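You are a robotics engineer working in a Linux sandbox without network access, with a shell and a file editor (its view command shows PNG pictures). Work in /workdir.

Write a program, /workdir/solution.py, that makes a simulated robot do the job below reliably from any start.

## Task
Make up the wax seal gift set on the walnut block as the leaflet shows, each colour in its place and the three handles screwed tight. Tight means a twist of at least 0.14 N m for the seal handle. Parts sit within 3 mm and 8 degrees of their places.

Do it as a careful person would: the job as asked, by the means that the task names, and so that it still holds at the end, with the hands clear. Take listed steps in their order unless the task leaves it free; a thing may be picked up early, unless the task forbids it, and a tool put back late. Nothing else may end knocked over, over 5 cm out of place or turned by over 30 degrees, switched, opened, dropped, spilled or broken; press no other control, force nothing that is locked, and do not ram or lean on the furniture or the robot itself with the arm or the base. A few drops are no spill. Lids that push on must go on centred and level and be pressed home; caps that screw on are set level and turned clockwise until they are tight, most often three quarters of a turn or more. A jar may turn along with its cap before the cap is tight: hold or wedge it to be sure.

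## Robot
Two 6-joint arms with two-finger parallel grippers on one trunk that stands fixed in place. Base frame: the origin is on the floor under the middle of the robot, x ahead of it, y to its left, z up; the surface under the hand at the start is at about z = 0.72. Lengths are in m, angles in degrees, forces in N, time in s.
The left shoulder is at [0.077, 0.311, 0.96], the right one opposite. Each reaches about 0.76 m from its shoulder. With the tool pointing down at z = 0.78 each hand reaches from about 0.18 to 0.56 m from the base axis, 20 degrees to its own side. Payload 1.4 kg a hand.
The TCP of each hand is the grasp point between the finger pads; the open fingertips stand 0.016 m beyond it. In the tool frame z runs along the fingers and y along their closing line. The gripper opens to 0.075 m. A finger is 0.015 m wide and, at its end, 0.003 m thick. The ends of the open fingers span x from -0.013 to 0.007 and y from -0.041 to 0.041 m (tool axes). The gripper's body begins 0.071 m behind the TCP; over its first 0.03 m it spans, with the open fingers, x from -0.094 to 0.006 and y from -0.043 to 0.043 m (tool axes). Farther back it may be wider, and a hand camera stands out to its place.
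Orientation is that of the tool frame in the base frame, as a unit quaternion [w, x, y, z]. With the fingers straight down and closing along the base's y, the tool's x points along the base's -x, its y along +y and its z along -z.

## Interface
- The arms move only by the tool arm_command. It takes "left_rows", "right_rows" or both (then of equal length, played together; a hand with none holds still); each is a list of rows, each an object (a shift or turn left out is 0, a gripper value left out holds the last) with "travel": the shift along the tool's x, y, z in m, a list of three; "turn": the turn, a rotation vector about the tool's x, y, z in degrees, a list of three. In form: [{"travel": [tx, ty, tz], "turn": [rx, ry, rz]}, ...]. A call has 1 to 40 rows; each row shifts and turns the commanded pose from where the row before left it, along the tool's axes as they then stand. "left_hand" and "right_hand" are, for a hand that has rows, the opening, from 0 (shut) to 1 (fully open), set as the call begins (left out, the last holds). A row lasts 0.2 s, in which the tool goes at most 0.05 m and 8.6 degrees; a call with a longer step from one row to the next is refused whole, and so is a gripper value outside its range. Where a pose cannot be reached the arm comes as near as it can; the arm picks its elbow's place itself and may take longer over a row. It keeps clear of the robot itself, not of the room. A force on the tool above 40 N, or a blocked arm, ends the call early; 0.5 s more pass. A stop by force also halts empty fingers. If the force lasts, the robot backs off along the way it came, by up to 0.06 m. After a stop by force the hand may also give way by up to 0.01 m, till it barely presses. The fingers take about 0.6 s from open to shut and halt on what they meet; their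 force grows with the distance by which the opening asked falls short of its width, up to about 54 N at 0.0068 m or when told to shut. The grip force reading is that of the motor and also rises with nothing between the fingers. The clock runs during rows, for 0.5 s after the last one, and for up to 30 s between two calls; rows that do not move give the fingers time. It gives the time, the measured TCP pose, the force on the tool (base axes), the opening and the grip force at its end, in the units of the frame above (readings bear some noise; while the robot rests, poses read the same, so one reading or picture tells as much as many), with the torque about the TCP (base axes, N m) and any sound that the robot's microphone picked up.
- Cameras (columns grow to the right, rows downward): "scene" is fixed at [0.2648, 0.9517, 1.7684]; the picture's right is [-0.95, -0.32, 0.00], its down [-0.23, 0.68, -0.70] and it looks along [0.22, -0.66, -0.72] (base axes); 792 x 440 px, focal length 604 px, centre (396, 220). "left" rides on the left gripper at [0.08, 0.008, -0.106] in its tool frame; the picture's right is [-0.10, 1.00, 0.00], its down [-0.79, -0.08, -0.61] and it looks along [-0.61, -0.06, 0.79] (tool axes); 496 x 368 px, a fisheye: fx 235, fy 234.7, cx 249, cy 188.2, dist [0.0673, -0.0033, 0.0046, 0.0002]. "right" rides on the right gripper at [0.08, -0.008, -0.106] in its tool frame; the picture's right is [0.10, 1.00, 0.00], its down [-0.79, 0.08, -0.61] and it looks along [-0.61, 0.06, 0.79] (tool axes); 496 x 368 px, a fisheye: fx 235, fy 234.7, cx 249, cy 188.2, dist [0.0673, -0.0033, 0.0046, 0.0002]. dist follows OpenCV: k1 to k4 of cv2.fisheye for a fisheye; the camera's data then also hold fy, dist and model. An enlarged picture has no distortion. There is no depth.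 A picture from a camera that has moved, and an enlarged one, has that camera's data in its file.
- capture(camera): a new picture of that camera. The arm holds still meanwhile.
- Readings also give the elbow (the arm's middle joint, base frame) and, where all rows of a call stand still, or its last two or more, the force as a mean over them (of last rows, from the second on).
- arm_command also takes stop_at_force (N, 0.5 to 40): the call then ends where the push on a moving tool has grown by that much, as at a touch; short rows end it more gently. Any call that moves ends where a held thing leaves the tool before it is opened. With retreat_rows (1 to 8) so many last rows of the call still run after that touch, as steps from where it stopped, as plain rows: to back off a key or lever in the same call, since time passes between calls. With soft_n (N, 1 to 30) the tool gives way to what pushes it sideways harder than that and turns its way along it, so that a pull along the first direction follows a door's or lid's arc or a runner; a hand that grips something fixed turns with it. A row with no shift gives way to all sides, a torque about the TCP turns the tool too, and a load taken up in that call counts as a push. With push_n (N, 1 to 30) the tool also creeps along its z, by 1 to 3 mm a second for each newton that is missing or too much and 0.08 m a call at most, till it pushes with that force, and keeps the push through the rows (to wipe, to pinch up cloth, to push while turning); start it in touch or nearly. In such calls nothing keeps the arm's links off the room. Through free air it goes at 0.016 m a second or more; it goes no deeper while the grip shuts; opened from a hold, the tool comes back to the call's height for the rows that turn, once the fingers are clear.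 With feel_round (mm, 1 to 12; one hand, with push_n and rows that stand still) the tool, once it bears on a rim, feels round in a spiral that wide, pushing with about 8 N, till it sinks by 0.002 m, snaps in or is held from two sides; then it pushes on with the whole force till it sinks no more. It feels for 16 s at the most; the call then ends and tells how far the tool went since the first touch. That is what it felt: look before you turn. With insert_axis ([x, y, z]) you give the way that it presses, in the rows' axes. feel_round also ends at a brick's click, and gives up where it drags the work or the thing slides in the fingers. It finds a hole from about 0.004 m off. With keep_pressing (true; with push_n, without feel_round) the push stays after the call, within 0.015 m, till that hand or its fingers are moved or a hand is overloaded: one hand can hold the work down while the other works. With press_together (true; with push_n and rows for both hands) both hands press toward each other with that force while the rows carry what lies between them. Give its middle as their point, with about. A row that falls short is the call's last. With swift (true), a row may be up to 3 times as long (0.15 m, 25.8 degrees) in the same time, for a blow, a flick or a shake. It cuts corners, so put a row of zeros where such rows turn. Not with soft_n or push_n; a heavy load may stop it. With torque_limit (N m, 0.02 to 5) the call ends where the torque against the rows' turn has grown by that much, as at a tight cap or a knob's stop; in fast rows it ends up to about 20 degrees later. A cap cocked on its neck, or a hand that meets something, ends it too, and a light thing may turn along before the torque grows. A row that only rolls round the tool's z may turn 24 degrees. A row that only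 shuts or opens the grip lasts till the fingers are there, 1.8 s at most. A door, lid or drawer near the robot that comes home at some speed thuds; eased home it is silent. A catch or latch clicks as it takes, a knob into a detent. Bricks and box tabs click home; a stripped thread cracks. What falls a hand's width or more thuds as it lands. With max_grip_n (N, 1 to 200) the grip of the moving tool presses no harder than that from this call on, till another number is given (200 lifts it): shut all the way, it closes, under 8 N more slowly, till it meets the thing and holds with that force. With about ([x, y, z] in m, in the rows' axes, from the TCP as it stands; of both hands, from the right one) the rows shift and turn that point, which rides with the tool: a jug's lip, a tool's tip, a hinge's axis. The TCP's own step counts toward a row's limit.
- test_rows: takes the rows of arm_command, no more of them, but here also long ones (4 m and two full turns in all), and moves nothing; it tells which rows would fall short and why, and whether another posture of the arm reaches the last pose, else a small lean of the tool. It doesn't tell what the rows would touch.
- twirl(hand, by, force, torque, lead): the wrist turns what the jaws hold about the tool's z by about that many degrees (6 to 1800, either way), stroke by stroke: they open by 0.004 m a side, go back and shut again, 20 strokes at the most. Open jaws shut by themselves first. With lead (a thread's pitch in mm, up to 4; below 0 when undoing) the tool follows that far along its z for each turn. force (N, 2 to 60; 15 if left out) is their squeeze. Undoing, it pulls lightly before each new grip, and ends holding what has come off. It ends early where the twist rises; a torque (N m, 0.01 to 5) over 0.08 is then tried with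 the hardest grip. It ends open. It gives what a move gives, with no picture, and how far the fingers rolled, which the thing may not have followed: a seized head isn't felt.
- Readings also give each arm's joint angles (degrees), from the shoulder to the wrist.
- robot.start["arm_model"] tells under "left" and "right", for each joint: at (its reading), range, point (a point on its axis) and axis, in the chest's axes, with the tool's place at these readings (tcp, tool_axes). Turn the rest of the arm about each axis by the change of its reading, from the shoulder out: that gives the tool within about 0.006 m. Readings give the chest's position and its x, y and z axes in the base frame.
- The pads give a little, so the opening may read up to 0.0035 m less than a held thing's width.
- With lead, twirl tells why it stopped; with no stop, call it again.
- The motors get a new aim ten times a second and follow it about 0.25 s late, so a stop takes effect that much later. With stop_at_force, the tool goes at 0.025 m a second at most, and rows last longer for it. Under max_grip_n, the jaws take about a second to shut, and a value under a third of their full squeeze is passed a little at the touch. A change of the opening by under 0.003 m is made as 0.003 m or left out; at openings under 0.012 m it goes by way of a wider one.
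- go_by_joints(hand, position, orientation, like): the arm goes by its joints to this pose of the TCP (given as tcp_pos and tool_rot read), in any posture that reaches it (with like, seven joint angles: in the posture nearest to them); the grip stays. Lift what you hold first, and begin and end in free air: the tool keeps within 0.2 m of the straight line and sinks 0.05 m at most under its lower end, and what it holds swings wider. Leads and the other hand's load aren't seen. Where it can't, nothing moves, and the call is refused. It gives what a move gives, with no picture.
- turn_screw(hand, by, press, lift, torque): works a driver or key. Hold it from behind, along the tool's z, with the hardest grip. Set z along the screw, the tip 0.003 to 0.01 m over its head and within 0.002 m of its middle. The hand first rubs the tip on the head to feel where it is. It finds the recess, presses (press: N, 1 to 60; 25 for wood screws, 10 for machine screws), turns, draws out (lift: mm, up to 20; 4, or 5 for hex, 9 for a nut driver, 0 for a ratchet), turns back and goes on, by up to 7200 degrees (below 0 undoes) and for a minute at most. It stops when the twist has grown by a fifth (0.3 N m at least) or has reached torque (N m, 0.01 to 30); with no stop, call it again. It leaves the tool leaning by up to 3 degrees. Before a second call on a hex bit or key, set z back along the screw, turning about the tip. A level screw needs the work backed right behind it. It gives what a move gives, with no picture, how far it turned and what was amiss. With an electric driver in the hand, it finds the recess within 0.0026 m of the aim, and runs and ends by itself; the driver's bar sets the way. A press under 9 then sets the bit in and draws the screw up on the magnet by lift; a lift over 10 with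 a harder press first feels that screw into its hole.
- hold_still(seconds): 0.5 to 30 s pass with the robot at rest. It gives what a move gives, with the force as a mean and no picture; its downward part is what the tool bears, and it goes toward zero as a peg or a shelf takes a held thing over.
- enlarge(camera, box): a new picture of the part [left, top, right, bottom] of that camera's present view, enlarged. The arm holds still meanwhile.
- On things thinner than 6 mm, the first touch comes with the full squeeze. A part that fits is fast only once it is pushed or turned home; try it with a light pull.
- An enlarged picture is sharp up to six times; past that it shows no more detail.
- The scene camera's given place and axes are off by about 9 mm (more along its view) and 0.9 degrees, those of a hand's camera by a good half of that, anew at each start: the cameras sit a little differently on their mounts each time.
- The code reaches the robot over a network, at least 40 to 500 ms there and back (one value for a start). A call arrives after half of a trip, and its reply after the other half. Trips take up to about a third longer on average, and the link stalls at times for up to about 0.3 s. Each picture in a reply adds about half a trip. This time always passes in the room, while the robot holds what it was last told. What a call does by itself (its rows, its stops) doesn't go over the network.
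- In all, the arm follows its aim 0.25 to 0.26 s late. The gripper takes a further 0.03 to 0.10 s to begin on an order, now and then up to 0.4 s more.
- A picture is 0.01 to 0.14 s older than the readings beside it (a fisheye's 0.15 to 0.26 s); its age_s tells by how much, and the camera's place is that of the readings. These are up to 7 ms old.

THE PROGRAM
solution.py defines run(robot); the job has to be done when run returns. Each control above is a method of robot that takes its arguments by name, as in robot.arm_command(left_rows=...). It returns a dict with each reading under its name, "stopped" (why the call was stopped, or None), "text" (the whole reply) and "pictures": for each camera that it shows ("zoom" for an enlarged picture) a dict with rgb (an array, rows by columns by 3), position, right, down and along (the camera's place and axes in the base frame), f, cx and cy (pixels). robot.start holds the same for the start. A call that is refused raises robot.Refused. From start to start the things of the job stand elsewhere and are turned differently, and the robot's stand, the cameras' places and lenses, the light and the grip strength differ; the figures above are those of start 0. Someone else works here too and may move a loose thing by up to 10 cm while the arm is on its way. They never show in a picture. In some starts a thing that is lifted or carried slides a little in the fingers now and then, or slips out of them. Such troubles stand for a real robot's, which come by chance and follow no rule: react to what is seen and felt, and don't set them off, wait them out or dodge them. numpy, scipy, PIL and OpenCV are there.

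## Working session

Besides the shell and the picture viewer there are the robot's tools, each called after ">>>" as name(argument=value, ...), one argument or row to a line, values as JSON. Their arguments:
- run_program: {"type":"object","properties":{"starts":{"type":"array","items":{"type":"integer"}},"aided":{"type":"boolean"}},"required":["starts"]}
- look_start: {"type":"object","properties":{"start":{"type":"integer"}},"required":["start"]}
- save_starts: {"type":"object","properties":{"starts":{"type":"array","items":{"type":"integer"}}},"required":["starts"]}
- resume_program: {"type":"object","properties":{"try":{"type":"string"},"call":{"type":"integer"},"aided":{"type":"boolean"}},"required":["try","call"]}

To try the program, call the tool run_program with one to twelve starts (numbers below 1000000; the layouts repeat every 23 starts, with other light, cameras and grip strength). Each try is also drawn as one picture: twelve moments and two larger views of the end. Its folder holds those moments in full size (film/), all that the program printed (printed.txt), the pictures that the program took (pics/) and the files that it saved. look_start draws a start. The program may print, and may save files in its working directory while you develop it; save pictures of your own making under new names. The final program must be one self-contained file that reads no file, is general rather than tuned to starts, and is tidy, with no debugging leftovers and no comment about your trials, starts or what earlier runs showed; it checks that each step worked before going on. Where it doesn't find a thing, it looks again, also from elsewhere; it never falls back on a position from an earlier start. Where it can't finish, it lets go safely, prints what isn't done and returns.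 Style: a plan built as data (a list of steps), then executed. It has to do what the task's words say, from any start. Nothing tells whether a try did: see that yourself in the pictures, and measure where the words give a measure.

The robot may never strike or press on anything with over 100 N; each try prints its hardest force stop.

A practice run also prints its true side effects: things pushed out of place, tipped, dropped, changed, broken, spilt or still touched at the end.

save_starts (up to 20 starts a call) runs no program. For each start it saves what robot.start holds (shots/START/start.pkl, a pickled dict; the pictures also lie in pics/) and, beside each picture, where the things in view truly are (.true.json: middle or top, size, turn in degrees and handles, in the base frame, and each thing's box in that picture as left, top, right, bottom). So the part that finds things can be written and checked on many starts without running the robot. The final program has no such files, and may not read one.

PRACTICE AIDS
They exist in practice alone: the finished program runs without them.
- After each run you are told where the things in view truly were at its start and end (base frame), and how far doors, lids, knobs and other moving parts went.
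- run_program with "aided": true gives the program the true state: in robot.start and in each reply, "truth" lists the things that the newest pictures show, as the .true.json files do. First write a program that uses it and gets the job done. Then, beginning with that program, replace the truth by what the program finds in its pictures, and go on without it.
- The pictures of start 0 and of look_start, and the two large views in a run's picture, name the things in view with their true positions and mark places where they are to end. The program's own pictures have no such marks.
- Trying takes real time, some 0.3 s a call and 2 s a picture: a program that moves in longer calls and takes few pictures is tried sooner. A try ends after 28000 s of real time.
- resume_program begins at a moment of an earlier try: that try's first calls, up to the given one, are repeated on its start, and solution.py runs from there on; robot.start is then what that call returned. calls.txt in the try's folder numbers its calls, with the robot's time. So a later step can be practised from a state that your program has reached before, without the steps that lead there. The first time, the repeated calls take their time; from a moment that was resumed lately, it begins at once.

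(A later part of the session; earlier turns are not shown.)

```bash
cd /workdir; sed -n 228,378p solution.py; sed -n 468,584p solution.py; sed -n 1060,1160p solution.py
```

```text
}
IN_GLARE = {"red": "pink"}


@cache
def nearness(colour, faded):
    """A table over the colour plane: 1 where this colour is the nearest by far, 0 where another is.

    A faded colour, as glare leaves it, has only to be told from the plain ones."""
    grid = np.dstack(np.meshgrid(*[np.arange(-2.5, 2.5, 0.05)] * 2))
    own, others = PALETTE[colour], [spot for name in PALETTE if name != colour for spot in PALETTE[name]]
    if faded:
        own, others = np.r_[own, np.array(own[:2]) * 0.5, np.array(own[:1]) * 0.3], PALETTE["plain"] + PALETTE["gold"]
    own, others = (length(grid[:, :, None] - np.array(spots)).min(2) for spots in (own, others))
    return np.clip(0.5 + 2 * (others - own), 0, 1).astype(np.float32)


def sample(image, pixels):
    grid = pixels.astype(np.float32).reshape(len(pixels), -1, 2)
    values = cv2.remap(image, grid, None, cv2.INTER_LINEAR, borderMode=cv2.BORDER_REPLICATE)
    return values.reshape(pixels.shape[:-1] + image.shape[2:])


class View:
    """An enlarged picture. tone holds log brightness, red over green and green over blue."""

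    def __init__(self, picture, pose):
        self.rgb, self.pose, self.shows_block = picture["rgb"], pose, False
        self.f, self.centre = picture["f"], np.array([picture["cx"], picture["cy"]]) - 0.5
        self.light = cv2.GaussianBlur((self.rgb.astype(np.float32) + 15) ** GAMMA, (0, 0), 0.8)
        self.tone = np.log(self.light) @ TONES
        self.outline = cache(self.outline)

    @property
    def eye(self):
        return self.pose[:3, 3]

    def likeness(self, colour, faded=False):
        bright = self.tone[..., 0]
        if colour == "pale":
            return np.clip(2 * (bright - np.percentile(bright, 25) - 0.15), 0, 1)
        if colour == "cork":
            return np.clip(3 * (self.tone[..., 1] + self.tone[..., 2] - 0.45), 0, 1)
        if colour == "white":
            tint = length(self.tone[..., 1:] - np.float32([0.1, 0.15]))
            return np.clip(5 * (bright - np.median(bright) - 0.15), 0, 1) * np.clip(2.7 - 9 * tint, 0, 1)
        like = sample(nearness(colour, faded and colour != "gold"), (self.tone[..., 1:] + 2.5) / 0.05)
        glare = (self.rgb[..., 1] > 225) * (self.tone[..., 1] < 0.15) * np.clip(0.5 + 2 * self.tone[..., 2], 0, 1)
        return np.maximum(like, glare) if colour == "gold" else like

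    def outline(self, colour):
        """What lies inside the outline of a part of this colour, brass included; a tea light's cup has none of its own."""
        return None if colour == "white" else np.maximum(self.likeness(colour, faded=True), self.likeness("gold"))

    def pixels(self, points):
        local = (points - self.eye) @ self.pose[:3, :3]
        return local[..., :2] / np.maximum(local[..., 2:], 1e-3) * self.f + self.centre

    def rays(self, pixels):
        flat = (np.asarray(pixels, float) - self.centre) / self.f
        return unit(np.concatenate([flat, np.ones_like(flat[..., :1])], -1) @ self.pose[:3, :3].T)

    def shows(self, pixels, border=3):
        return ((pixels > border) & (pixels < np.array(self.rgb.shape[1::-1]) - 1 - border)).all(-1)

    def hidden(self, points, things):
        return concealed(self.eye, points, things)


def edge_marks(view, shape, T, likeness, blockers, span):
    """Looks across every visible edge of a shape for steps in the picture.

    It gives points on the edges, how their pixels go across as they move, and the places and weights of the steps."""
    gap = max(0.6 * MM, 5 * length(T[:3, 3] - view.eye) / view.f)
    points, along, outline = shape.edges(apply(inv(T), view.eye), gap)
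    points, along = apply(T, points), along @ T[:3, :3].T
    pixels = view.pixels(points)
    keep = view.shows(pixels)
    keep[keep] = ~view.hidden(points[keep], blockers)
    if keep.sum() < 12:
        return None
    points, along, outline, pixels = points[keep], along[keep], outline[keep], pixels[keep]
    tangent = unit(view.pixels(points + 1e-4 * along) - pixels)
    normal = tangent[:, ::-1] * [-1, 1]
    steps = np.arange(-np.ceil(span) - 4, np.ceil(span) + 5)
    line = pixels[:, None] + steps[:, None] * normal[:, None]
    light = np.mean([sample(view.light, line + k * tangent[:, None]) for k in (-2, 0, 2)], 0)
    change = length((light[:, 2:] - light[:, :-2]) / cv2.blur(light, (11, 1))[:, 1:-1] @ TONES)
    before, peak, after = change[:, 2:-4], change[:, 3:-3], change[:, 4:-2]
    place = steps[4:-4] + 0.5 * np.clip((before - after) / np.minimum(before - 2 * peak + after, -1e-6), -1, 1)
    weight = (peak >= before) * (peak > after) * peak ** 2 / (peak ** 2 + 0.07 ** 2) * (peak > 0.025)
    if likeness is not None:
        like = sample(likeness, line)
        inside, outside = like[:, 7:-1], like[:, 1:-7]
        weight = weight * np.where(outline[:, None], np.clip(0.2 + 0.3 * inside + inside - outside, 0.03, 1), 0.7)
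    local = (points - view.eye) @ view.pose[:3, :3]
    pull = np.c_[normal, -(normal * local[:, :2]).sum(1) / local[:, 2]] * view.f / local[:, 2:]
    return points, pull @ view.pose[:3, :3].T, place, weight


def met(place, weight):
    return (weight * np.exp(-0.5 * (place / 1.2) ** 2)).max(1)


def fit(view, shape, T, turns, shifts, blockers, likeness=None, span=12.0, expected=None, pivot=None):
    """Moves a shape till its edges lie on the picture's, and tells what share of them do.

    turns (degrees, about the pivot) and shifts (mm) tell how far it is likely to be from the expected pose:
    one number, one for each axis, or three directions as columns."""
    pivot = shift(shape.middle if pivot is None else pivot)
    expected = (T if expected is None else expected) @ pivot
    turns, shifts = (np.array(v) if np.ndim(v) == 2 else np.eye(3) * v for v in (turns, shifts))
    widths = [span * 0.6 ** i for i in range(12) if span * 0.6 ** i > 1.2] + [1.0, 0.8]
    for width in widths:
        marks = edge_marks(view, shape, T, likeness, blockers, 2.5 * width)
        if marks is None:
            return T, 0.0
        points, pull, place, weight = marks
        J = np.c_[np.cross(points - (T @ pivot)[:3, 3], pull) @ np.radians(turns), pull @ shifts * MM]
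        rotation, travel = offset(T @ pivot, expected)
        home = np.r_[inv(turns) @ rotation, inv(shifts) @ travel / MM]
        step = np.zeros(6)
        for _ in range(4):
            near = weight * np.exp(-0.5 * ((place - (J @ step)[:, None]) / width) ** 2)
            total = near.sum(1) + 1e-9
            trust = total / (total + 0.15) / (2.0 * width) ** 2
            target = (near * place).sum(1) / total
            step = np.linalg.solve(J.T @ (J * trust[:, None]) + np.eye(6), J.T @ (trust * target) + home)
        T = nudged(T @ pivot, turns @ step[:3], shifts @ step[3:] * MM) @ inv(pivot)
    return T, float(met(place - (J @ step)[:, None], weight).mean())


# ---------------------------------------------------------------- the kit
# Sizes are in mm. Places are given in the block's frame: from the middle of its top, x from the lettering to
# the far edge, z up.

TABLE, POCKET_DEPTH = -28 * MM, 6.8 * MM
POCKETS = {
    "slot 1": ((0, 105), lambda e: rectangle(91.7 + 2 * e, 14.2 + 2 * e)),
    "slot 2": ((0, 75), lambda e: rectangle(91.7 + 2 * e, 14.2 + 2 * e)),
    "slot 3": ((0, 45), lambda e: rectangle(91.7 + 2 * e, 14.2 + 2 * e)),
    "slot 4": ((0, 15), lambda e: rectangle(91.7 + 2 * e, 14.2 + 2 * e)),
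    "round pocket": ((-36, -98), lambda e: polygon(16, 19.8 + e)),
    "triangular pocket": ((-32, -40), lambda e: polygon(3, 10.5 + e, 180)),
    "hexagonal pocket": ((36, -100), lambda e: polygon(6, 14 + e)),
    "square pocket": ((36, -40), lambda e: polygon(4, 12.5 + e)),
}
BOARD, PEG_STRIP = box((-120, -370, -28), (120, 370, -19), 1), box((20, -355, -19), (70, -175, -13), 0.6)
FRAME, BLOCK = box((-89.8, -144.8, -19), (89.8, 144.8, -10.3)), box((-75, -130, -10), (75, 130, 0))
PEGS = [prism(polygon(8, 3) + (45, y), -13, -4) for y in (-200, -265, -330)]

# down z, leaning by one of the angles. The fingertips go this deep below it; None puts the pads' middle on it.
# The pads may also meet the part askew by one of the skews; it then rolls into line with them.
Pinch = namedtuple("Pinch", "place width gap angles depth skews cost")


class Form:
    """A kind of part. rests and leanings are its directions that point up when it lies level or against something,
    turns are those that leave it as it was, slides those that leave most of its edges in line, and from its tips
    it falls back by itself when it is let go. views tells how ill it is judged, by the sight's angle to the vertical.
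    Along scooping, in mm, a slanting fingertip goes toward it on the ground. Pressed on a rim, it skids away from
    the wrist, which gives way."""
    tips, slides, stable, play, scooping, skid = [], [], 1, 2.5 * MM, [-2], 0
    views = [0, 25, 66, 81], [1.5, 0, 0, 2.5]

    def lean(self, T):
        return min(angle(T[2, :3], up) for up in self.rests)

    def usual(self, T):
        return np.interp(T[2, :3] @ self.rests[0], [-0.9, -0.1, 1], [0.55, 0.88, 1])

    def is_unclear(self, T, sight):
        """Whether a view hardly shows which way round the part lies."""
        return False

    def as_felt(self, hold, width):
        """The hold that agrees with the width between the fingers."""
        return hold

    def apart(self, A, B):
        """The angle between two poses."""
        traces = (A[:3, :3].T @ B[:3, :3] * self.turns[:, :3, :3]).sum((1, 2))
        return np.degrees(np.arccos(np.clip((traces.max() - 1) / 2, -1, 1)))


class Stick(Form):
    shape = skin = Shape(prism(rectangle(90, 13), 0, 15, rounding=1.4))
    rests, leanings, yaw_step, guesses = [Z, Y], [unit(Z + Y), unit(Z - Y)], 6, 4
    turns = (spins(2)[:, None] @ spins(2, X, shape.middle)).reshape(-1, 4, 4)
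    tips, stable, squeeze = [30 * X, -30 * X], 2, 20
    slides = [shift(11 * MM * X), shift(-11 * MM * X)]
    views = [0, 25, 54, 63, 81], [1.5, 0, 0, 1.5, 3.5]
    pinches = [Pinch(shift([x * MM, 0, 7.5 * MM]) @ turn(X * roll) @ shift(Z * height / 2 * MM), width, 7,
                     range(-45, 61, 15), depth, skews, abs(x) / 50 + cost)
               for x in (-24, 0, 24) for roll, width, height, depth, skews, cost in (
                   (0, 13, 15, 7, [12], 0), (0, 13, 15, 4.5, [12], 1.25), (0, 13, 15, 11, [24, 33], 3),
                   (90, 15, 13, 6, [12], 0.5), (90, 15, 13, 3.5, [12], 1.75), (90, 15, 13, 8.5, [24, 33], 3))]

    def as_felt(self, hold, width):
        return hold if (abs(hold[1, 1]) > 0.7) == (width < 14 * MM) else turn(X * 90, self.shape.middle) @ hold


class TeaLight(Form):
    shape, skin = Shape(lathe((0, 18.55), (15.8, 18.55))), Shape(lathe((15.3, 18.55), (15.8, 18.55)))
    rests, leanings, yaw_step, guesses = [Z], tilted(22, [0]), 45, 5
    turns, squeeze = spins(36), 10
    pinches = [Pinch(shift(16 * MM * Z), 38, 8, range(-30, 51, 10), 8, [], 0)]


class Die(Form):
    yaw_step, guesses, squeeze, skid = 12, 10, 40, 2.5 * MM
    stable, tips = 2, [30 * X, -30 * X, 30 * Y, -30 * Y]

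    def __init__(self, sides, inner, phase=0):
        stud = lathe((16, 3.95), (23.5, 3.95), (25, 2.95), sides=20)
        self.shape = self.skin = Shape(prism(polygon(sides, inner, phase), 0, 16, rounding=0.3), stud)
        headings = np.linspace(0, 360 / sides, 12 // sides, endpoint=False)
        self.rests = [Z] + tilted(90, [phase + 180])
        self.leanings = tilted(21, headings) + tilted(42, headings) + tilted(150, headings[::2])
        self.turns = spins(sides)
        by_stud = [Pinch(shift(25 * MM * Z) @ turn(Z * spin), 7.9, 4.5, range(-60, 101, 10), 8, [], 0)
                   for spin in range(0, 360 // sides, 15)]
        edge = turn(Z * (phase + 180)) @ shift(np.array([inner * (2 if sides == 3 else 1), 0, 8]) * MM) @ turn(Y * 90)
        by_faces = [Pinch(edge @ turn(Z * spin), 16, 6, range(-45, 46, 15), 13 if sides == 3 else 6.5, [12, 24], 1)
                    for spin in (90, -90)]
        by_sides = [Pinch(shift(8 * MM * Z) @ turn(X * flip) @ shift(8 * MM * Z) @ turn(Z * (phase + spin)),
                          inner * (3 if sides == 3 else 2), 6, range(-45, 61, 15), 10, [], 2)
                    for flip in (0, 180) for spin in (90, -90)]
        self.pinches = by_stud + by_faces + by_sides

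    def is_unclear(self, T, sight):
        return abs(T[2, 2]) < 0.5 and abs(T[:3, 2] @ sight) > 0.57


class Handle(Form):
    shape = Shape(lathe((0, 7.9), (12, 7.9)), lathe((12, 7.9), (16.5, 9.4), (26, 6.9)),
                  lathe((26, 6.9), (50, 13.45), (66, 13.45), (70, 11.3), (75, 5.9)))
    skin = Shape(*shape.solids[1:])
    rests, leanings, yaw_step, guesses = tilted(83, [0]) + [Z], tilted(105, [0]), 10, 5
    turns, tips, squeeze, play, scooping = spins(60), [18 * Y, -18 * Y], 40, 4 * MM, range(-6, 5, 2)
    views, skid = ([9, 15, 25, 66, 81], [8, 1, 0, 0, 2.5]), 5 * MM
    pinches = [Pinch(shift(58 * MM * Z), 27, 11, [*range(-150, -29, 15), *range(15, 151, 9)], None, [], 0)]
    pinches += [Pinch(shift(55 * MM * Z) @ turn(Y * 90) @ turn(Z * spin), 27, 6, range(-45, 46, 9), depth, [], cost)
                for depth, cost in ((6, 3), (1, 4.5), (-2, 7)) for spin in (0, 180)]


Part = namedtuple("Part", "name colour form")
STICK, HANDLE = Stick(), Handle()
PARTS = {part.name: part for part in [
    Part("red stick", "red", STICK), Part("green stick", "green", STICK),
    Part("blue stick", "blue", STICK), Part("purple stick", "purple", STICK),
    Part("tea light", "white", TeaLight()),
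    Part("pink handle", "pink", HANDLE), Part("teal handle", "teal", HANDLE), Part("yellow handle", "gold", HANDLE),
    Part("triangular die", "gold", Die(3, 10, 180)), Part("square die", "gold", Die(4, 12)),
    Part("hexagonal die", "gold", Die(6, 13.5)),
]}


# ---------------------------------------------------------------- the robot

SIDE = {"left": 1.0, "right": -1.0}
JOINT_RANGE = np.array([[-140, 140], [-88, 118], [16, 175], [-88, 88], [-88, 88], [-118, 118]], float)
UPPER_ARM, FOREARM, ELBOW_KINK, STRETCHED, BENT_ELBOW = 0.264, 0.2523, 13.77, 32, 45
WRIST, STALK_END = np.array([-0.044, 0, -0.1663]), np.array([0.106, 0, -0.11, 1])
PLATFORM_FRONT, PLATFORM_TOP = 0.172, 0.9
PADS = np.array([-2, 0, 7]) * MM
FULL_OPENING, PAD_GIVE = 0.075, 0.033 * MM

    return found


def refit(view, part, T, blockers, turns, shifts, pivot=None, starts=(HERE,)):
    """The pose of a part that is known to be about somewhere, and how well it fits."""
    span, blockers = MM * view.f / length(middle_of(part, T) - view.eye), blockers + [(RAISED, HERE)]

    def best_from(poses, spans):
        return max((fit(view, part.form.shape, P, turns, shifts, blockers, view.outline(part.colour), span * mm, T, pivot)
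                    for P, mm in product(poses, spans)), key=lambda f: f[1])

    found, _ = best_from([start @ T for start in starts], (1.5, 4))
    return best_from([found @ slide for slide in [HERE, *part.form.slides]], (1, 2.5))


def in_fingers(view, part, T, tool, blockers, firm):
    """The pose of a held part and how well it fits. That it has swung or slid is believed only if that fits better.

    Nor is a firm hold readily taken to have crept on the pads."""
    closing, pads = tool[:3, 1], apply(tool, 10 * MM * Z)
    across, spin = np.outer(closing, closing), np.outer(T[:3, 2], T[:3, 2])
    turns, shifts, pivot = 1.5 * np.eye(3) + 7 * (across + spin), 3 * np.eye(3) - 2 * across, apply(inv(T), pads)
    kept = refit(view, part, T, blockers, turns, shifts, pivot)
    if firm:
        unmoved = refit(view, part, T, blockers, turns, 0.15 * np.eye(3) + 0.3 * across, pivot)
        kept = unmoved if unmoved[1] > kept[1] - 0.09 else kept
    if kept[1] > 0.55:
        return kept
    slides = [shift(tool[:3, :3] @ [x * MM, 0, z * MM]) @ turn(closing * swung, pads)
              for x, z in ((0, 0), (7, 0), (-7, 0), (0, 6)) for swung in (0, 15, -15)]
    slid = refit(view, part, T, blockers, turns, shifts, pivot, slides)
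    return slid if slid[1] > kept[1] + 0.12 else kept


def astray(view, form, T, goal):
    """How far the corners of a part seem from their places at the most; depth, which shows less well, counts less."""
    corners = apply(T, form.shape.corners)
    off, sight = corners - apply(nearest_turn(form, goal, T), form.shape.corners), unit(corners - view.eye)
    return length(off - 0.5 * sight * (off * sight).sum(1, keepdims=True)).max()


class Landmarks:
    """The edges that a picture should show of the fixture and of the parts that are in their places."""
    middle = np.zeros(3)

    def __init__(self, view, fixture, placed, blockers, gap):
        found, fixture = [], (fixture, HERE)
        for thing in [fixture, *placed]:
            shape, T = thing
            points, along, outline = shape.edges(apply(inv(T), view.eye), gap)
            points, along = apply(T, points), along @ T[:3, :3].T
            keep = view.shows(view.pixels(points)) & ((points[:, 2] > 0.5 * MM) | (thing is fixture))
            keep[keep] = ~view.hidden(points[keep], blockers + [other for other in placed if other is not thing])
            found.append((points[keep], along[keep], outline[keep] & (thing is fixture)))
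        self.found = [np.concatenate(x) for x in zip(*found)]

    def edges(self, eye, gap):
        return self.found


def localise(view, tool, point, placed, blockers):
    """The tool's pose as the set in a picture tells it, and how much of the block's top (0 to 1) bears that out."""
    top = ring(np.array(list(product(range(-70, 71, 10), range(-125, 126, 10)))), 0) * MM
    shown = (view.shows(view.pixels(top)) & ~view.hidden(top, blockers)).mean()
    if shown < 0.08:
        return tool, 0.0
    span, pale = MM * view.f / length(point - view.eye), view.likeness("pale")
    marks = Landmarks(view, FIXTURE, placed, blockers, 5 * MM / span)

    def best_from(*starts):
        return max((fit(view, marks, shift(view.pose[:3, :2] @ [x, y] * MM), 0.8, 3, [], pale, max(3, span * mm), HERE, tool[:3, 3])
                    for x, y, mm in starts), key=lambda f: f[1])

    T, score = best_from((0, 0, 1.5), (0, 0, 4), *ring(polygon(6, 4), 2))
    if score < 0.36:
        farther = best_from(*ring(polygon(9, 9), 2), *ring(polygon(15, 15), 2))
        T, score = farther if farther[1] > score + 0.05 else (T, score)
    return inv(T) @ tool, shown * (score > 0.3)


def orient(view, tool, point, placed, blockers):
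    """The tool's pose as the board's edges tell it, or None. As they leave much open, it comes with a covariance (mm, degrees)."""
    span, cork = MM * view.f / length(point - view.eye), view.likeness("cork")
    marks = Landmarks(view, BARE, placed, blockers, MM)
    starts = [(0, 0, 2), (0, 0, 5), *ring(polygon(6, 5), 2.5), *ring(polygon(10, 11), 2.5)]
    T, score = max((fit(view, marks, shift(view.pose[:3, :2] @ [x, y] * MM), 0.7, 5, [], cork, max(3, span * mm), HERE, tool[:3, 3])
                    for x, y, mm in starts), key=lambda f: f[1] - 0.01 * length(apply(f[0], point) - point) / MM)
    if score < 0.45 or not (found := edge_marks(view, marks, T, cork, [], 2)):
        return None
    points, pull, place, weight = found
    J = np.c_[unit(pull), np.radians(np.cross(points - tool[:3, 3], unit(pull))) / MM] / 1.3
    return inv(T) @ tool, inv(J.T @ (J * met(place, weight)[:, None]) + 1e-4 * np.eye(6))


# ---------------------------------------------------------------- planning

MARGINS = (0, 1, 3, 7, 14)
NARROW_GAP = 3 * MM
HOVER = 45 * MM
SET_DOWN, MAKESHIFT, RAKING = 4.0, 3.0, 14.0
```

```bash
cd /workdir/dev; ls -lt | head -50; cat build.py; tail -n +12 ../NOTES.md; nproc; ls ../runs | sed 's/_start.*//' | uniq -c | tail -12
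```

```text
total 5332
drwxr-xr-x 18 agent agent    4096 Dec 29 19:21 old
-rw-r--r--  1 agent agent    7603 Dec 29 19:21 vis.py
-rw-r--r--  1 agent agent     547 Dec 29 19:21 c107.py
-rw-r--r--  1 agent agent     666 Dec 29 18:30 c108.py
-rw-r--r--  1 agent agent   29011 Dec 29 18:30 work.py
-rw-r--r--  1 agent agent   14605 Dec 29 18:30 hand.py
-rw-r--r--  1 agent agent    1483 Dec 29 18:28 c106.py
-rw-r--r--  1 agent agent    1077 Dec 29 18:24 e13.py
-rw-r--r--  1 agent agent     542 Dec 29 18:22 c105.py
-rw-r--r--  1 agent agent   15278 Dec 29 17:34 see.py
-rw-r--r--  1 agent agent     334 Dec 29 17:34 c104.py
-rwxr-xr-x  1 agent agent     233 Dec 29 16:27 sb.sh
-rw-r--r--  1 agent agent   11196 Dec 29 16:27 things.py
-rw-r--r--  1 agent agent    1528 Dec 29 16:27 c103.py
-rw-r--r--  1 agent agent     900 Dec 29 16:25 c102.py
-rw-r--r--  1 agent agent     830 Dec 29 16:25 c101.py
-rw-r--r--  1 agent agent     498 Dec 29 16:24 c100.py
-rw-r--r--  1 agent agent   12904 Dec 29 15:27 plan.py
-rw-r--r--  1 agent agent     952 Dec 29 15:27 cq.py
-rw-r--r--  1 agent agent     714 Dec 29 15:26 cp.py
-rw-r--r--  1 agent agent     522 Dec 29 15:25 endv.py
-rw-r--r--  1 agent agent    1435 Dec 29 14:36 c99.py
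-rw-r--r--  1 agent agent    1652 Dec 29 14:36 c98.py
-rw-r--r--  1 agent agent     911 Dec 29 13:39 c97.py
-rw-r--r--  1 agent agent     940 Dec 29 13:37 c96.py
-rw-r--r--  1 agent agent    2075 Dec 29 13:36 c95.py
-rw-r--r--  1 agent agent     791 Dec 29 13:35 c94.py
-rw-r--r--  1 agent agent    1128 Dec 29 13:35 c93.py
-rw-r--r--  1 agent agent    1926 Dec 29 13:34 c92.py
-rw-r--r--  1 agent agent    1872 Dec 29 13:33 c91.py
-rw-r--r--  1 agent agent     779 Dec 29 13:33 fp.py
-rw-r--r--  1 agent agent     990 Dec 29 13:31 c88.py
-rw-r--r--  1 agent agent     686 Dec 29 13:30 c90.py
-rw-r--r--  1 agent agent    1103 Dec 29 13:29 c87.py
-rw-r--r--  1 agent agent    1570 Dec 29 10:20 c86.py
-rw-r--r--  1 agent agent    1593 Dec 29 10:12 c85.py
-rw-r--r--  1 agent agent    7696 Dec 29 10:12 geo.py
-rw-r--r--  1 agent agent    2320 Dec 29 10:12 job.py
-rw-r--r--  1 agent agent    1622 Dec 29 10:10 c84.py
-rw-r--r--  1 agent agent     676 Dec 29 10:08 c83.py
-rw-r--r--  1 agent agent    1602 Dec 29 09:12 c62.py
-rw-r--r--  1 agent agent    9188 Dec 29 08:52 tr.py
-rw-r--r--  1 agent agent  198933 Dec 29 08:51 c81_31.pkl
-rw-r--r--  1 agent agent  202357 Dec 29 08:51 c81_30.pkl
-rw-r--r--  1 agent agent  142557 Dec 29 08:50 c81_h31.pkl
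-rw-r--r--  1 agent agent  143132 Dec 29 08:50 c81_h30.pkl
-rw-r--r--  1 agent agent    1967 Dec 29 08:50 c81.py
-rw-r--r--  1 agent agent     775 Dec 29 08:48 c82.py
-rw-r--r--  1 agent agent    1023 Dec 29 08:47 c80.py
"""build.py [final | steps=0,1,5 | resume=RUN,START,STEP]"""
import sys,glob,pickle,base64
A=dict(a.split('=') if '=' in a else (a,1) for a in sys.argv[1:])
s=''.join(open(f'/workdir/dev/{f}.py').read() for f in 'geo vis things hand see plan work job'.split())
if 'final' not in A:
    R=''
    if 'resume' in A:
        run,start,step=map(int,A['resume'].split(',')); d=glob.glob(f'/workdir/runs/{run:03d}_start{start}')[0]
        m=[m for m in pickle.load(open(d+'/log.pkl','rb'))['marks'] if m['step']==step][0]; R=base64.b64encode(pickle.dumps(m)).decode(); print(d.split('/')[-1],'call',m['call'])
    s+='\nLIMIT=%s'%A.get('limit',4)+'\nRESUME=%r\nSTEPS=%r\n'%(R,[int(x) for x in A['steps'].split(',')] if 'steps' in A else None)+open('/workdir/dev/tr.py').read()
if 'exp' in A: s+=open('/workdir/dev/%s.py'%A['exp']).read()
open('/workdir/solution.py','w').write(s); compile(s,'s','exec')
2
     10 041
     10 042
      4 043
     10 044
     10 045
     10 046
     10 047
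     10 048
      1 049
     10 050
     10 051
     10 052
```

```bash
cd /workdir/dev; cat tr.py; for f in c107 c108 c106 c105 c103 c88 c91; do echo "== $f"; cat $f.py; done; cat sb.sh; ls *.py | tr '\n' ' '; ls ../runs/050_start*/ -d; ls ../runs/048_start*/ | head -20
```

```text
# ---- development tracing
import pickle, time, base64, traceback
np.set_printoptions(precision=1, suppress=True, linewidth=250)
_T = dict(calls=0, t=0, truth=None, views=[], marks=[], f=open("trace.txt", "w", buffering=1), t0=time.process_time())
def note(*a): print("%3d %4.0f" % (_T["calls"], _T["t"]), *a, file=_T["f"])
def _p(T): return "%s r%s" % (T[:3, 3] * 1000, turn_of(T))
class Recorder:
    def __init__(s, robot):
        s.robot, s.start, s.Refused = robot, robot.start, robot.Refused
        if RESUME:
            s.start = s.hold_still(seconds=.5)
            s.start["pictures"] = {n: s.capture(camera=n)["pictures"][n] for n in SIDE}
    def __getattr__(s, k):
        def call(**a):
            r = getattr(s.robot, k)(**a); _T["calls"] += 1; _T["t"] = r.get("time_s", _T["t"])
            if "truth" in r: _T["truth"] = [t for t in r["truth"] if "size" in t]
            if k == "arm_command":
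                h = "left" if "left_rows" in a else "right"; F = np.array(r[h + "_contact_force"])
                odd = [l for l in r["text"].split("\n") if ":" not in l[:26] or any(w in l.lower() for w in ("sound", "hear", "short", "reach"))]
                odd = [l for l in odd if l.strip() and "joints allow" not in l]
                if r["stopped"] or odd or length(F) > 12: note("  !", h, "F", F, r["stopped"] or "", " | ".join(odd)[:260])
            return r
        return call
def _wrap(cls, name, after=None, before=None):
    f = getattr(cls, name)
    def g(self, *a, **k):
        b = before(self, *a, **k) if before else None
        r = f(self, *a, **k)
        if after: after(r, b, self, *a, **k)
        return r
    setattr(cls, name, g)
def _view(v, b, h, window):
    v.rec = dict(call=_T["calls"], hand=h.name, window=list(window), pose=v.pose, f=v.f, centre=v.centre, items=[], truth=_T["truth"], reading=h.reading, base=h.base, bias=h.bias, mount=h.mount, width=h.width, joints=h.read("joint angles"), error=h.error, load=h.load and (h.load.part.name, h.load.hold))
    _T["views"].append(v.rec)
_wrap(Hand, "enlarge", _view)
_wrap(Hand, "calibrate", lambda r, b, h: note("calibrate", h.name, r, _p(inv(b) @ h.mount)), lambda h: h.mount)
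_localise, _fit = localise, fit
def fit(*a, **k):
    r = _fit(*a, **k); _T["q"] = max(_T.get("q", 0), r[1]); return r
def localise(view, tool, point, placed, blockers):
    _T["q"] = 0; T, shown = _localise(view, tool, point, placed, blockers); r, p = offset(tool, T)
    if _T["q"]: note("   loc q%.2f shown%.2f" % (_T["q"], shown), r, p * 1000)
    view.rec["loc"], view.rec["shown"], view.rec["blockers"], view.rec["point"] = _T["q"], shown, len(blockers), point
    view.rec["placed"] = dict(_T["bench"].placed)
    if shown: view.rec["pose"] = T @ view.rec["mount"]
    return T, shown
_wrap(Bench, "__init__", lambda r, b, s, robot: _T.update(bench=s))
_orient = orient
def orient(view, tool, *a):
    _T["q"] = 0; r = _orient(view, tool, *a); _T["oriented"] = r and (_T["q"], tool); return r
def _observed(v, b, s, h, *a, **k):
    v.rec["pose"] = v.pose
    if _T.get("oriented"): note("   board q%.2f" % _T["oriented"][0], offset(_T["oriented"][1], h.pose)[0], offset(_T["oriented"][1], h.pose)[1] * 1000)
    _T["oriented"] = None
_wrap(Bench, "observe", _observed)
def _learnt(r, b, h, tool, *a, **k):
    if len(h.anchors) > b[0]: note("   anchor", h.name, len(h.anchors), "innov", b[1][0], b[1][1] * 1000, "bias", h.bias, "base", inv(h.base)[:3, 3] * 1000)
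_wrap(Hand, "correct", _learnt, lambda h, tool, *a, **k: (len(h.anchors), offset(h.reckoned(), tool)))
_detect = detect
def detect(view, *a):
    S = _detect(view, *a); view.rec["items"] += [(s.part.name, s.pose, s.score) for s in S]
    note("   see", "; ".join("%s %.2f %s t%.0f" % (s.part.name[:9], s.score, (middle_of(s.part, s.pose) * 1000).round().astype(int), angle(s.pose[:3, 2], Z)) + (" " + _near(s.part, s.pose)) * bool(s.distance < .3 and s.score > .4) for s in S))
    return S
_refit, _astray = refit, astray
def refit(view, part, T, *a, **k):
    r = _refit(view, part, T, *a, **k)
    view.rec["items"].append((part.name, *r)); d = offset(T @ shift(part.form.shape.middle), r[0] @ shift(part.form.shape.middle))
    note("   fit", part.name, "q%.2f" % r[1], "at", r[0][:3, 3] * 1000, "t%.1f" % angle(r[0][:3, 2], Z), "moved", d[0], d[1] * 1000, _near(part, r[0]))
    return r
_inf = in_fingers
def in_fingers(view, part, *a, **k):
    r = _inf(view, part, *a, **k)
    if r[0] is not view.rec["items"][-1][1]: view.rec["items"].append((part.name, *r)); note("   fit", part.name, "q%.2f" % r[1], "at", r[0][:3, 3] * 1000, "t%.1f" % angle(r[0][:3, 2], Z), "chosen", _near(part, r[0]))
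    return r
def astray(*a):
    r = _T["astray"] = _astray(*a); return r
def _near(part, T):
    if not _T["truth"]: return ""
    B = [t for v in _T["views"] for t in v["truth"] or [] if "walnut" in t["name"]]
    if not B: return ""
    o = np.array(B[0]["centre"]) + [0, 0, .01]; c = middle_of(part, T)
    t = min([t for t in _T["truth"] if part.name.split()[-1] in t["name"]], key=lambda t: length(t["centre"] - o - c), default=None)
    return "" if t is None else "TRUE%s t%s" % (((t["centre"] - o - c) * 1000).round().astype(int), t["tilt"])
def _take(k, b, R, T, sur):
    G = T @ k.grip
    if isinstance(k, Rake): return note(" RAKE", k.hand.name, "cost %.1f n%d lean%.0f room%.0f" % (k.cost, len(k.path), angle(G[:3, 2], -Z), k.hand.room(G)), "at", middle_of(PARTS["pink handle"], T) * 1000)
    note(" take", k.hand.name, "MAKESHIFT" * int(k.makeshift), "cost %.1f w%.0f open%.0f lean%.0f roll%.0f skew%.0f room%.0f" % (k.cost, k.width * 1000, k.opening * 1000, angle(G[:3, 2], -Z), angle(G[:3, 1], Z) - 90, length(offset(k.grip, k.hold)[0]), k.hand.room(G)))
_wrap(Route, "take", _take)
_wrap(Bench, "draw_near", lambda r, *a: note(" DRAWN"))
_wrap(Route, "put", lambda r, *a, **k: note(" put", r[1], r[0] is not None and _p(r[0])))
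_wrap(Hand, "shut", lambda r, b, h, f: note("  shut w%.1f g%s" % (h.width * 1000, h.read("finger_force")), "F", h.read("contact_force")))
_wrap(Bench, "sits", lambda r, b, s, v, h, n, *a: note(" sits", n, r, "%.1f" % (_T.get("astray", 0) * 1000)))
_wrap(Bench, "stroke", lambda r, b, s, n, d: note(" stroke", r[0].name, len(r[1]) * 6, "lean%.0f" % angle(r[1][0][:3, 2], -Z)))
_wrap(Bench, "examine", lambda r, b, s, h, n, d: note("  gap %.1f" % ((s.placed[n][2, 3] - s.placed[d][2, 3] - SCREWED_HOME) * 1000), "err", h.error[1] * 1000, "F", h.read("contact_force"), "M", h.read("wrist_torque")))
def _settled(r, b, h):
    d = length(h.reading[:3, 3] - b[0][:3, 3]) * 1000; _T.setdefault("settles", []).append((_T["calls"] - b[1], d))
    if _T["calls"] - b[1] > 2 or d > 3: note("   settle", h.name, _T["calls"] - b[1], "%.1f" % d, np.array(h.read("joint angles")).round().astype(int))
_wrap(Hand, "settle", _settled, lambda h: (h.reading, _T["calls"]))
_wrap(Hand, "follow", lambda r, b, h, poses, *a, **k: k.get("pressing") and note("  pressed", offset(poses[-1], h.pose)[1] * 1000, offset(poses[-1], h.pose)[0], "F", h.read("contact_force"), "M", h.read("wrist_torque"), "w%.1f" % (h.width * 1000)))
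_wrap(Hand, "follow", lambda r, b, h, poses, *a, **k: h.load and len(poses) == 3 and not k and note("  lag", offset(poses[-1], h.pose)[1] * 1000))
_hc = highest_corner
def highest_corner(*a):
    r = _hc(*a); note("  corner %.1f" % (r * 1000)); return r
import sys
_wrap(Bench, "recover", None, lambda s: note("RECOVER", "" if isinstance(sys.exc_info()[1], Setback) else "CRASH " + traceback.format_exc()))
_init = Setback.__init__
def _said(s, *a):
    note("SETBACK", *a); _init(s, *a); _T["setbacks"] = _T.get("setbacks", 0) + 1
    if _T["setbacks"] > LIMIT: raise _Enough
class _Enough(BaseException): pass
Setback.__init__ = _said
def _state(b):
    return dict(hands=[dict(mount=h.mount, base=h.base, error=h.error, bias=h.bias, doubt=h.doubt, aim=h.aim, anchors=list(h.anchors), parked=h.parked) for h in b.hands], sightings=[(s.part.name, s.pose, s.score, s.distance) for s in b.sightings], placed=dict(b.placed))
_attempt = attempt
def attempt(bench, step, *a, **k):
    i = PLAN.index(step)
    if RESUME:
        S = pickle.loads(base64.b64decode(RESUME))
        if i < S["step"] and not _T.get("resumed"): return True
        if i == S["step"] and not _T.get("resumed"):
            _T["resumed"] = True; _T["calls"] += S["call"]
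            for h, d in zip(bench.hands, S["hands"]): h.__dict__.update(d)
            bench.sightings = [Sighting(PARTS[n], *r) for n, *r in S["sightings"]]; bench.placed = S["placed"]
    if STEPS and i not in STEPS: return True
    note("STEP", i, step.aim, "cpu %.0f" % (time.process_time() - _T["t0"])); _T["marks"].append(dict(_state(bench), step=i, call=_T["calls"]))
    return _attempt(bench, step, *a, **k)
_run = run
def run(robot):
    try: _run(Recorder(robot))
    except _Enough: print("dev limit on setbacks")
    except Exception: note("CRASH", traceback.format_exc()); raise
    finally:
        note("END cpu %.0f rss %d" % (time.process_time() - _T["t0"], __import__("resource").getrusage(0).ru_maxrss / 1024)); pickle.dump(dict(views=_T["views"], marks=_T["marks"], settles=_T.get("settles")), open("log.pkl", "wb"))
== c107
"""how near the camera's tip has come to the robot's platform"""
import pickle,glob,sys
exec(''.join(open(f'/workdir/dev/{f}.py').read() for f in 'geo'.split()))
for d in sorted(glob.glob('/workdir/runs/050_start*')):
    try: L=pickle.load(open(d+'/log.pkl','rb'))
    except Exception: continue
    marks=L['marks']
    low=[(v['call'],v['hand'][0],p.round(3).tolist(),'L' if v['load'] else '') for v in L['views'] for p in [apply(v['reading'],[.106,0,-.11])] if p[0]<.205 and p[2]<.97 and abs(p[1])<.45]
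    if low: print(d.split('/')[-1],low)
== c108
exec(''.join(open(f'/workdir/dev/{f}.py').read() for f in 'geo vis things hand'.split()))
rng=np.random.default_rng(0); worst=0; n=0
for i in range(4000):
    name=rng.choice(list(SIDE)); T=tool_pose([rng.uniform(.2,.8),rng.uniform(-.6,.6),rng.uniform(.72,1.1)],rng.uniform(-120,120),rng.uniform(-30,85))@turn(X*rng.uniform(-60,60))@turn(Z*rng.uniform(-100,100))
    a=joint_angles(name,T); W=within_reach(name,T,29); r,p=offset(T,W)
    if a[2]>=29:
        n+=1; e=max(length(r),length(p)*1000)
        if e>worst: worst=e; print('free',a.round(),e)
    elif i<100: print(a[2].round(1),joint_angles(name,W)[2].round(1),r.round(2),(p*1000).round(1))
print(n,worst)
== c106
import pickle,re,collections
exec(''.join(open(f'/workdir/dev/{f}.py').read() for f in 'geo vis things hand'.split()))
np.set_printoptions(precision=3,suppress=True,linewidth=200)
L=pickle.load(open('/workdir/runs/049_start230/log.pkl','rb'))
C=collections.Counter(re.sub(r'[\d.]+','#',t)[:170] for _,_,t,_ in L)
for k,v in C.most_common(8): print(v,repr(k))
rows=[]
for n,T,t,k in L:
    body="robot's body" in t
    first=int(re.search(r'row (\d+):',t).group(1)) if re.search(r'row (\d+):',t) else None
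    cam=apply(T,[[.08,0,-.106],[.106,0,-.11]]); lo=apply(T,BODY.corners)
    rows.append((body,'short' in t,first==k,*cam[1],lo[:,0].min(),*joint_angles(n,T)))
R=np.array(rows,float); print(R[:,0].sum(),R[:,1].sum(),len(R))
for x in np.arange(.08,.28,.01):
    print('%.2f'%x,' '.join('%2d/%-2d'%(R[m,0].sum(),m.sum()) for z in np.arange(.74,1.0,.02) for m in [(R[:,3]>=x)&(R[:,3]<x+.01)&(R[:,5]>=z)&(R[:,5]<z+.02)]))
print('body')
for (n,T,t,k),r in sorted(zip(L,R),key=lambda a:a[1][3]):
    if r[0]: print(n[0],r[3:6],r[7:].round(0),'last' if r[2] else 'early',re.search(r'short by [\d.]+ m',t).group(0))
print('free')
for (n,T,t,k),r in sorted(zip(L,R),key=lambda a:a[1][3]):
    if not r[1] and r[3]<.17 and abs(abs(r[4])-.3)<.16: print(n[0],r[3:6],r[7:].round(0))
print(collections.Counter(re.search(r'joint (\d)',t).group(1) for _,_,t,_ in L if 'at its end' in t))
for (n,T,t,k),r in list(zip(L,R))[:120]:
    if 'at its end' in t: print(n[0],r[7:].round(0),k,t[20:110])
== c105
"""least elbow angles at pictures, per dev run"""
import pickle,numpy as np,glob,sys
for run in sys.argv[1:]:
    for d in sorted(glob.glob('/workdir/runs/%03d_start*'%int(run))):
        try: L=pickle.load(open(d+'/log.pkl','rb'))
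        except Exception: continue
        marks=L['marks']
        low=[(v['call'],v['hand'][0],round(v['joints'][3]),max((m for m in marks if m['call']<=v['call']),key=lambda m:m['call'])['step'],'L' if v['load'] else '') for v in L['views'] if v['joints'][3]<36]
        if low: print(d.split('/')[-1],low)
== c103
from ov import *
import sys,re
rows=[]
for run in sys.argv[1:]:
  for d in sorted(glob.glob('/workdir/runs/%03d_start*'%int(run))):
    if not os.path.exists(d+'/log.pkl'): continue
    L=pickle.load(open(d+'/log.pkl','rb')); V={v['call']:v for v in L['views']}; k=0; n=None
    for l in open(d+'/trace.txt'):
        if ' put True' in l: k=0
        if ' pressed ' in l: n=[float(x) for x in re.findall(r'-?\d+\.?\d*',l.split('pressed')[1])]
        if ' corner ' in l and n:
            c=int(l.split()[0]); v=V[c]; name=v['load'][0]
            if 'handle' in name: k+=1; n=None; continue
            P=v['pose']@inv(v['mount']); spot=P[:3,3]
            outw=unit((spot-apply(v['base'],hub(v['hand'])))*[1,1,0]); out=unit(2*unit(P[:3,2]*[1,1,0])+outw); side=np.cross(Z,out)
            corner=float(l.split()[-1]); p=np.array(n[:3]); F=np.array(n[6:9])
            rows.append((name.split()[-1],k,corner,round(p@out,1),round(p@side,1),p[2],round(F@out,1),F[2],round(angle(P[:3,2],-Z)),d.split('/')[-1],c)); k+=1; n=None
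for kind in('die','stick','light'):
    R=[r for r in rows if r[0]==kind]; print(kind,'tries',np.unique([r[1] for r in R],return_counts=True))
    for nm,sel in(('in',lambda r:r[2]<3.4),('rim first',lambda r:r[2]>=3.4 and r[1]==0),('rim later',lambda r:r[2]>=3.4 and r[1]>0)):
        A=np.array([r[3:9] for r in R if sel(r)]); 
        if len(A): print('  ',nm,len(A),'out,side,z,Fout,Fz,lean',A.mean(0).round(1),A.std(0).round(1))
for r in rows:
    if r[0]=='die' and (r[2]>=3.4 or r[1]>0): print(*r)
== c88
from ov import *
import sys,re
S=pickle.load(open('/workdir/shots/0/start.pkl','rb'))
class R: start=S
for run in sys.argv[1:]:
  for d in sorted(glob.glob('/workdir/runs/%03d_start*'%int(run))):
    L=pickle.load(open(d+'/log.pkl','rb')); V={v['call']:v for v in L['views']}
    lines=open(d+'/trace.txt').read().split('\n'); out=[]
    for i,l in enumerate(lines):
        if ' gap ' in l:
            nxt=[x for x in lines[i+1:i+4] if 'settle' not in x][0]
            if 'STEP' in nxt or 'stopped' in nxt:
                v=V[int(l.split()[0])]; h=Hand(R,v['hand']); h.base,h.bias,h.error=v['base'],v['bias'],v['error']; T=v['pose']@inv(v['mount'])
                a=[joint_angles(h.name,P) for P in (v['reading'],hovering(v['reading'],HOVER))]
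                if a[1][2]<42: print(d.split('/')[-1],h.name,l.split()[0],a[0].round(),a[1].round(),'lean%.0f head%.0f'%(angle(T[:3,2],-Z),bearing(T[:3,2])),'cam',(apply(inv(h.base),v['pose'][:3,3])*1000).round(),' STOP'*('stopped' in nxt))
== c91
from ov import *
import json
d='/workdir/runs/042_start147'
C=[int(l.split()[0]) for l in open(d+'/calls.txt') if 'enlarge' in l]
F=sorted(glob.glob(d+'/pics/*zoom.png'),key=lambda f:int(f.split('/')[-1].split('_')[0])); CF=dict(zip(C[::-1],F[::-1]))
r=views(43,147)[309]
j0=json.load(open(d+'/pics/000_right.json'))
def cam(j): return frame(Rotation.from_matrix(np.array([j[k] for k in ('right','down','along')]).T).as_matrix(), j['position'])
# nominal mount
S=pickle.load(open('/workdir/shots/0/start.pkl','rb'))
class R: start=S
nom=Hand(R,'right').mount
placed=[(PARTS[n].form.shape,T) for n,T in r['placed'].items()]
for n,p in STICKS.items(): placed.append((STICK.shape,seat_of(p)))
ims=[]
for c in (464,467,471):
    j=json.load(open(CF[c].replace('.png','.json'))); reading=cam(j)@inv(nom)
    tool=r['base']@bent('right',reading,r['bias']); print(c,'joints',joint_angles('right',reading).round(), 'dev',np.round(r['joints']))
    w=.0257; bl=[(FINGERS[s],tool@shift(s*Y*w/2)) for s in (-1,1)]+[(PALM,tool),(HANDLE.shape,tool@inv(r['load'][1]))]
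    v=View(dict(j,rgb=np.array(Image.open(CF[c]).convert('RGB'))),tool@r['mount']); point=np.array([36,-40,30])*MM
    span,pale=MM*v.f/length(point-v.eye),v.likeness('pale'); marks=Landmarks(v,FIXTURE,placed,bl,5*MM/span); res=[]
    for x,y in product(range(-20,21,4),repeat=2):
        T,q=fit(v,marks,shift(v.pose[:3,:2]@[x,y]*MM),0.8,3,[],pale,max(3,span*2),shift(v.pose[:3,:2]@[x,y]*MM),tool[:3,3]); res.append((q,offset(tool,inv(T)@tool)[1]*1000,T))
    res.sort(key=lambda a:-a[0]); seen=[]
    for q,p,T in res:
        if all(length(p-s)>3 for s in seen) and len(seen)<6: seen.append(p); print('   %.2f'%q,p)
    T,sh=localise(v,tool,point,placed,bl); print('  localise',sh,offset(tool,T)[1]*1000)
    v.pose=inv(res[0][2])@v.pose; ims.append(overlay(v,[(FIXTURE,HERE,(0,255,255))]))
mont(ims,cols=3,w=520)
#!/bin/bash
# sb.sh RUN START [before after]: the trace round each setback
grep -v -E "anchor|settle|loc q|board q| lag |RECOVER $" /workdir/runs/$(printf %03d $1)_start$2/trace.txt | grep -B${3:-6} -A${4:-3} "SETBACK" | cut -c1-175
am.py build.py c100.py c101.py c102.py c103.py c104.py c105.py c106.py c107.py c108.py c14.py c15.py c17.py c19.py c20.py c21.py c22.py c23.py c24.py c25.py c26.py c27.py c28.py c28_old.py c29.py c30.py c31.py c32.py c33.py c34.py c35.py c36.py c37.py c38.py c39.py c40.py c41.py c42.py c43.py c44.py c45.py c46.py c47.py c48.py c49.py c50.py c51.py c52.py c53.py c54.py c55.py c56.py c57.py c58.py c59.py c60.py c61.py c62.py c63.py c64.py c65.py c66.py c67.py c68.py c69.py c70.py c71.py c72.py c73.py c74.py c75.py c76.py c77.py c78.py c79.py c80.py c81.py c82.py c83.py c84.py c85.py c86.py c87.py c88.py c90.py c91.py c92.py c93.py c94.py c95.py c96.py c97.py c98.py c99.py cp.py cq.py dbg.py e10.py e11.py e12.py e13.py e5.py e7.py e8.py endv.py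 fp.py geo.py hand.py job.py lib.py loceval.py ml.py mo.py mont.py ov.py plan.py rec.py see.py sv.py things.py tr.py vis.py work.py x1.py xl.py ../runs/050_start214/
../runs/050_start228/
../runs/050_start230/
../runs/050_start239/
../runs/050_start240/
../runs/050_start242/
../runs/050_start245/
../runs/050_start247/
../runs/050_start256/
../runs/050_start260/
../runs/048_start228/:
calls.txt
film
film.png
log.pkl
pics
printed.txt
solution.py
trace.txt

../runs/048_start230/:
calls.txt
film
film.png
log.pkl
pics
printed.txt
solution.py
trace.txt
```

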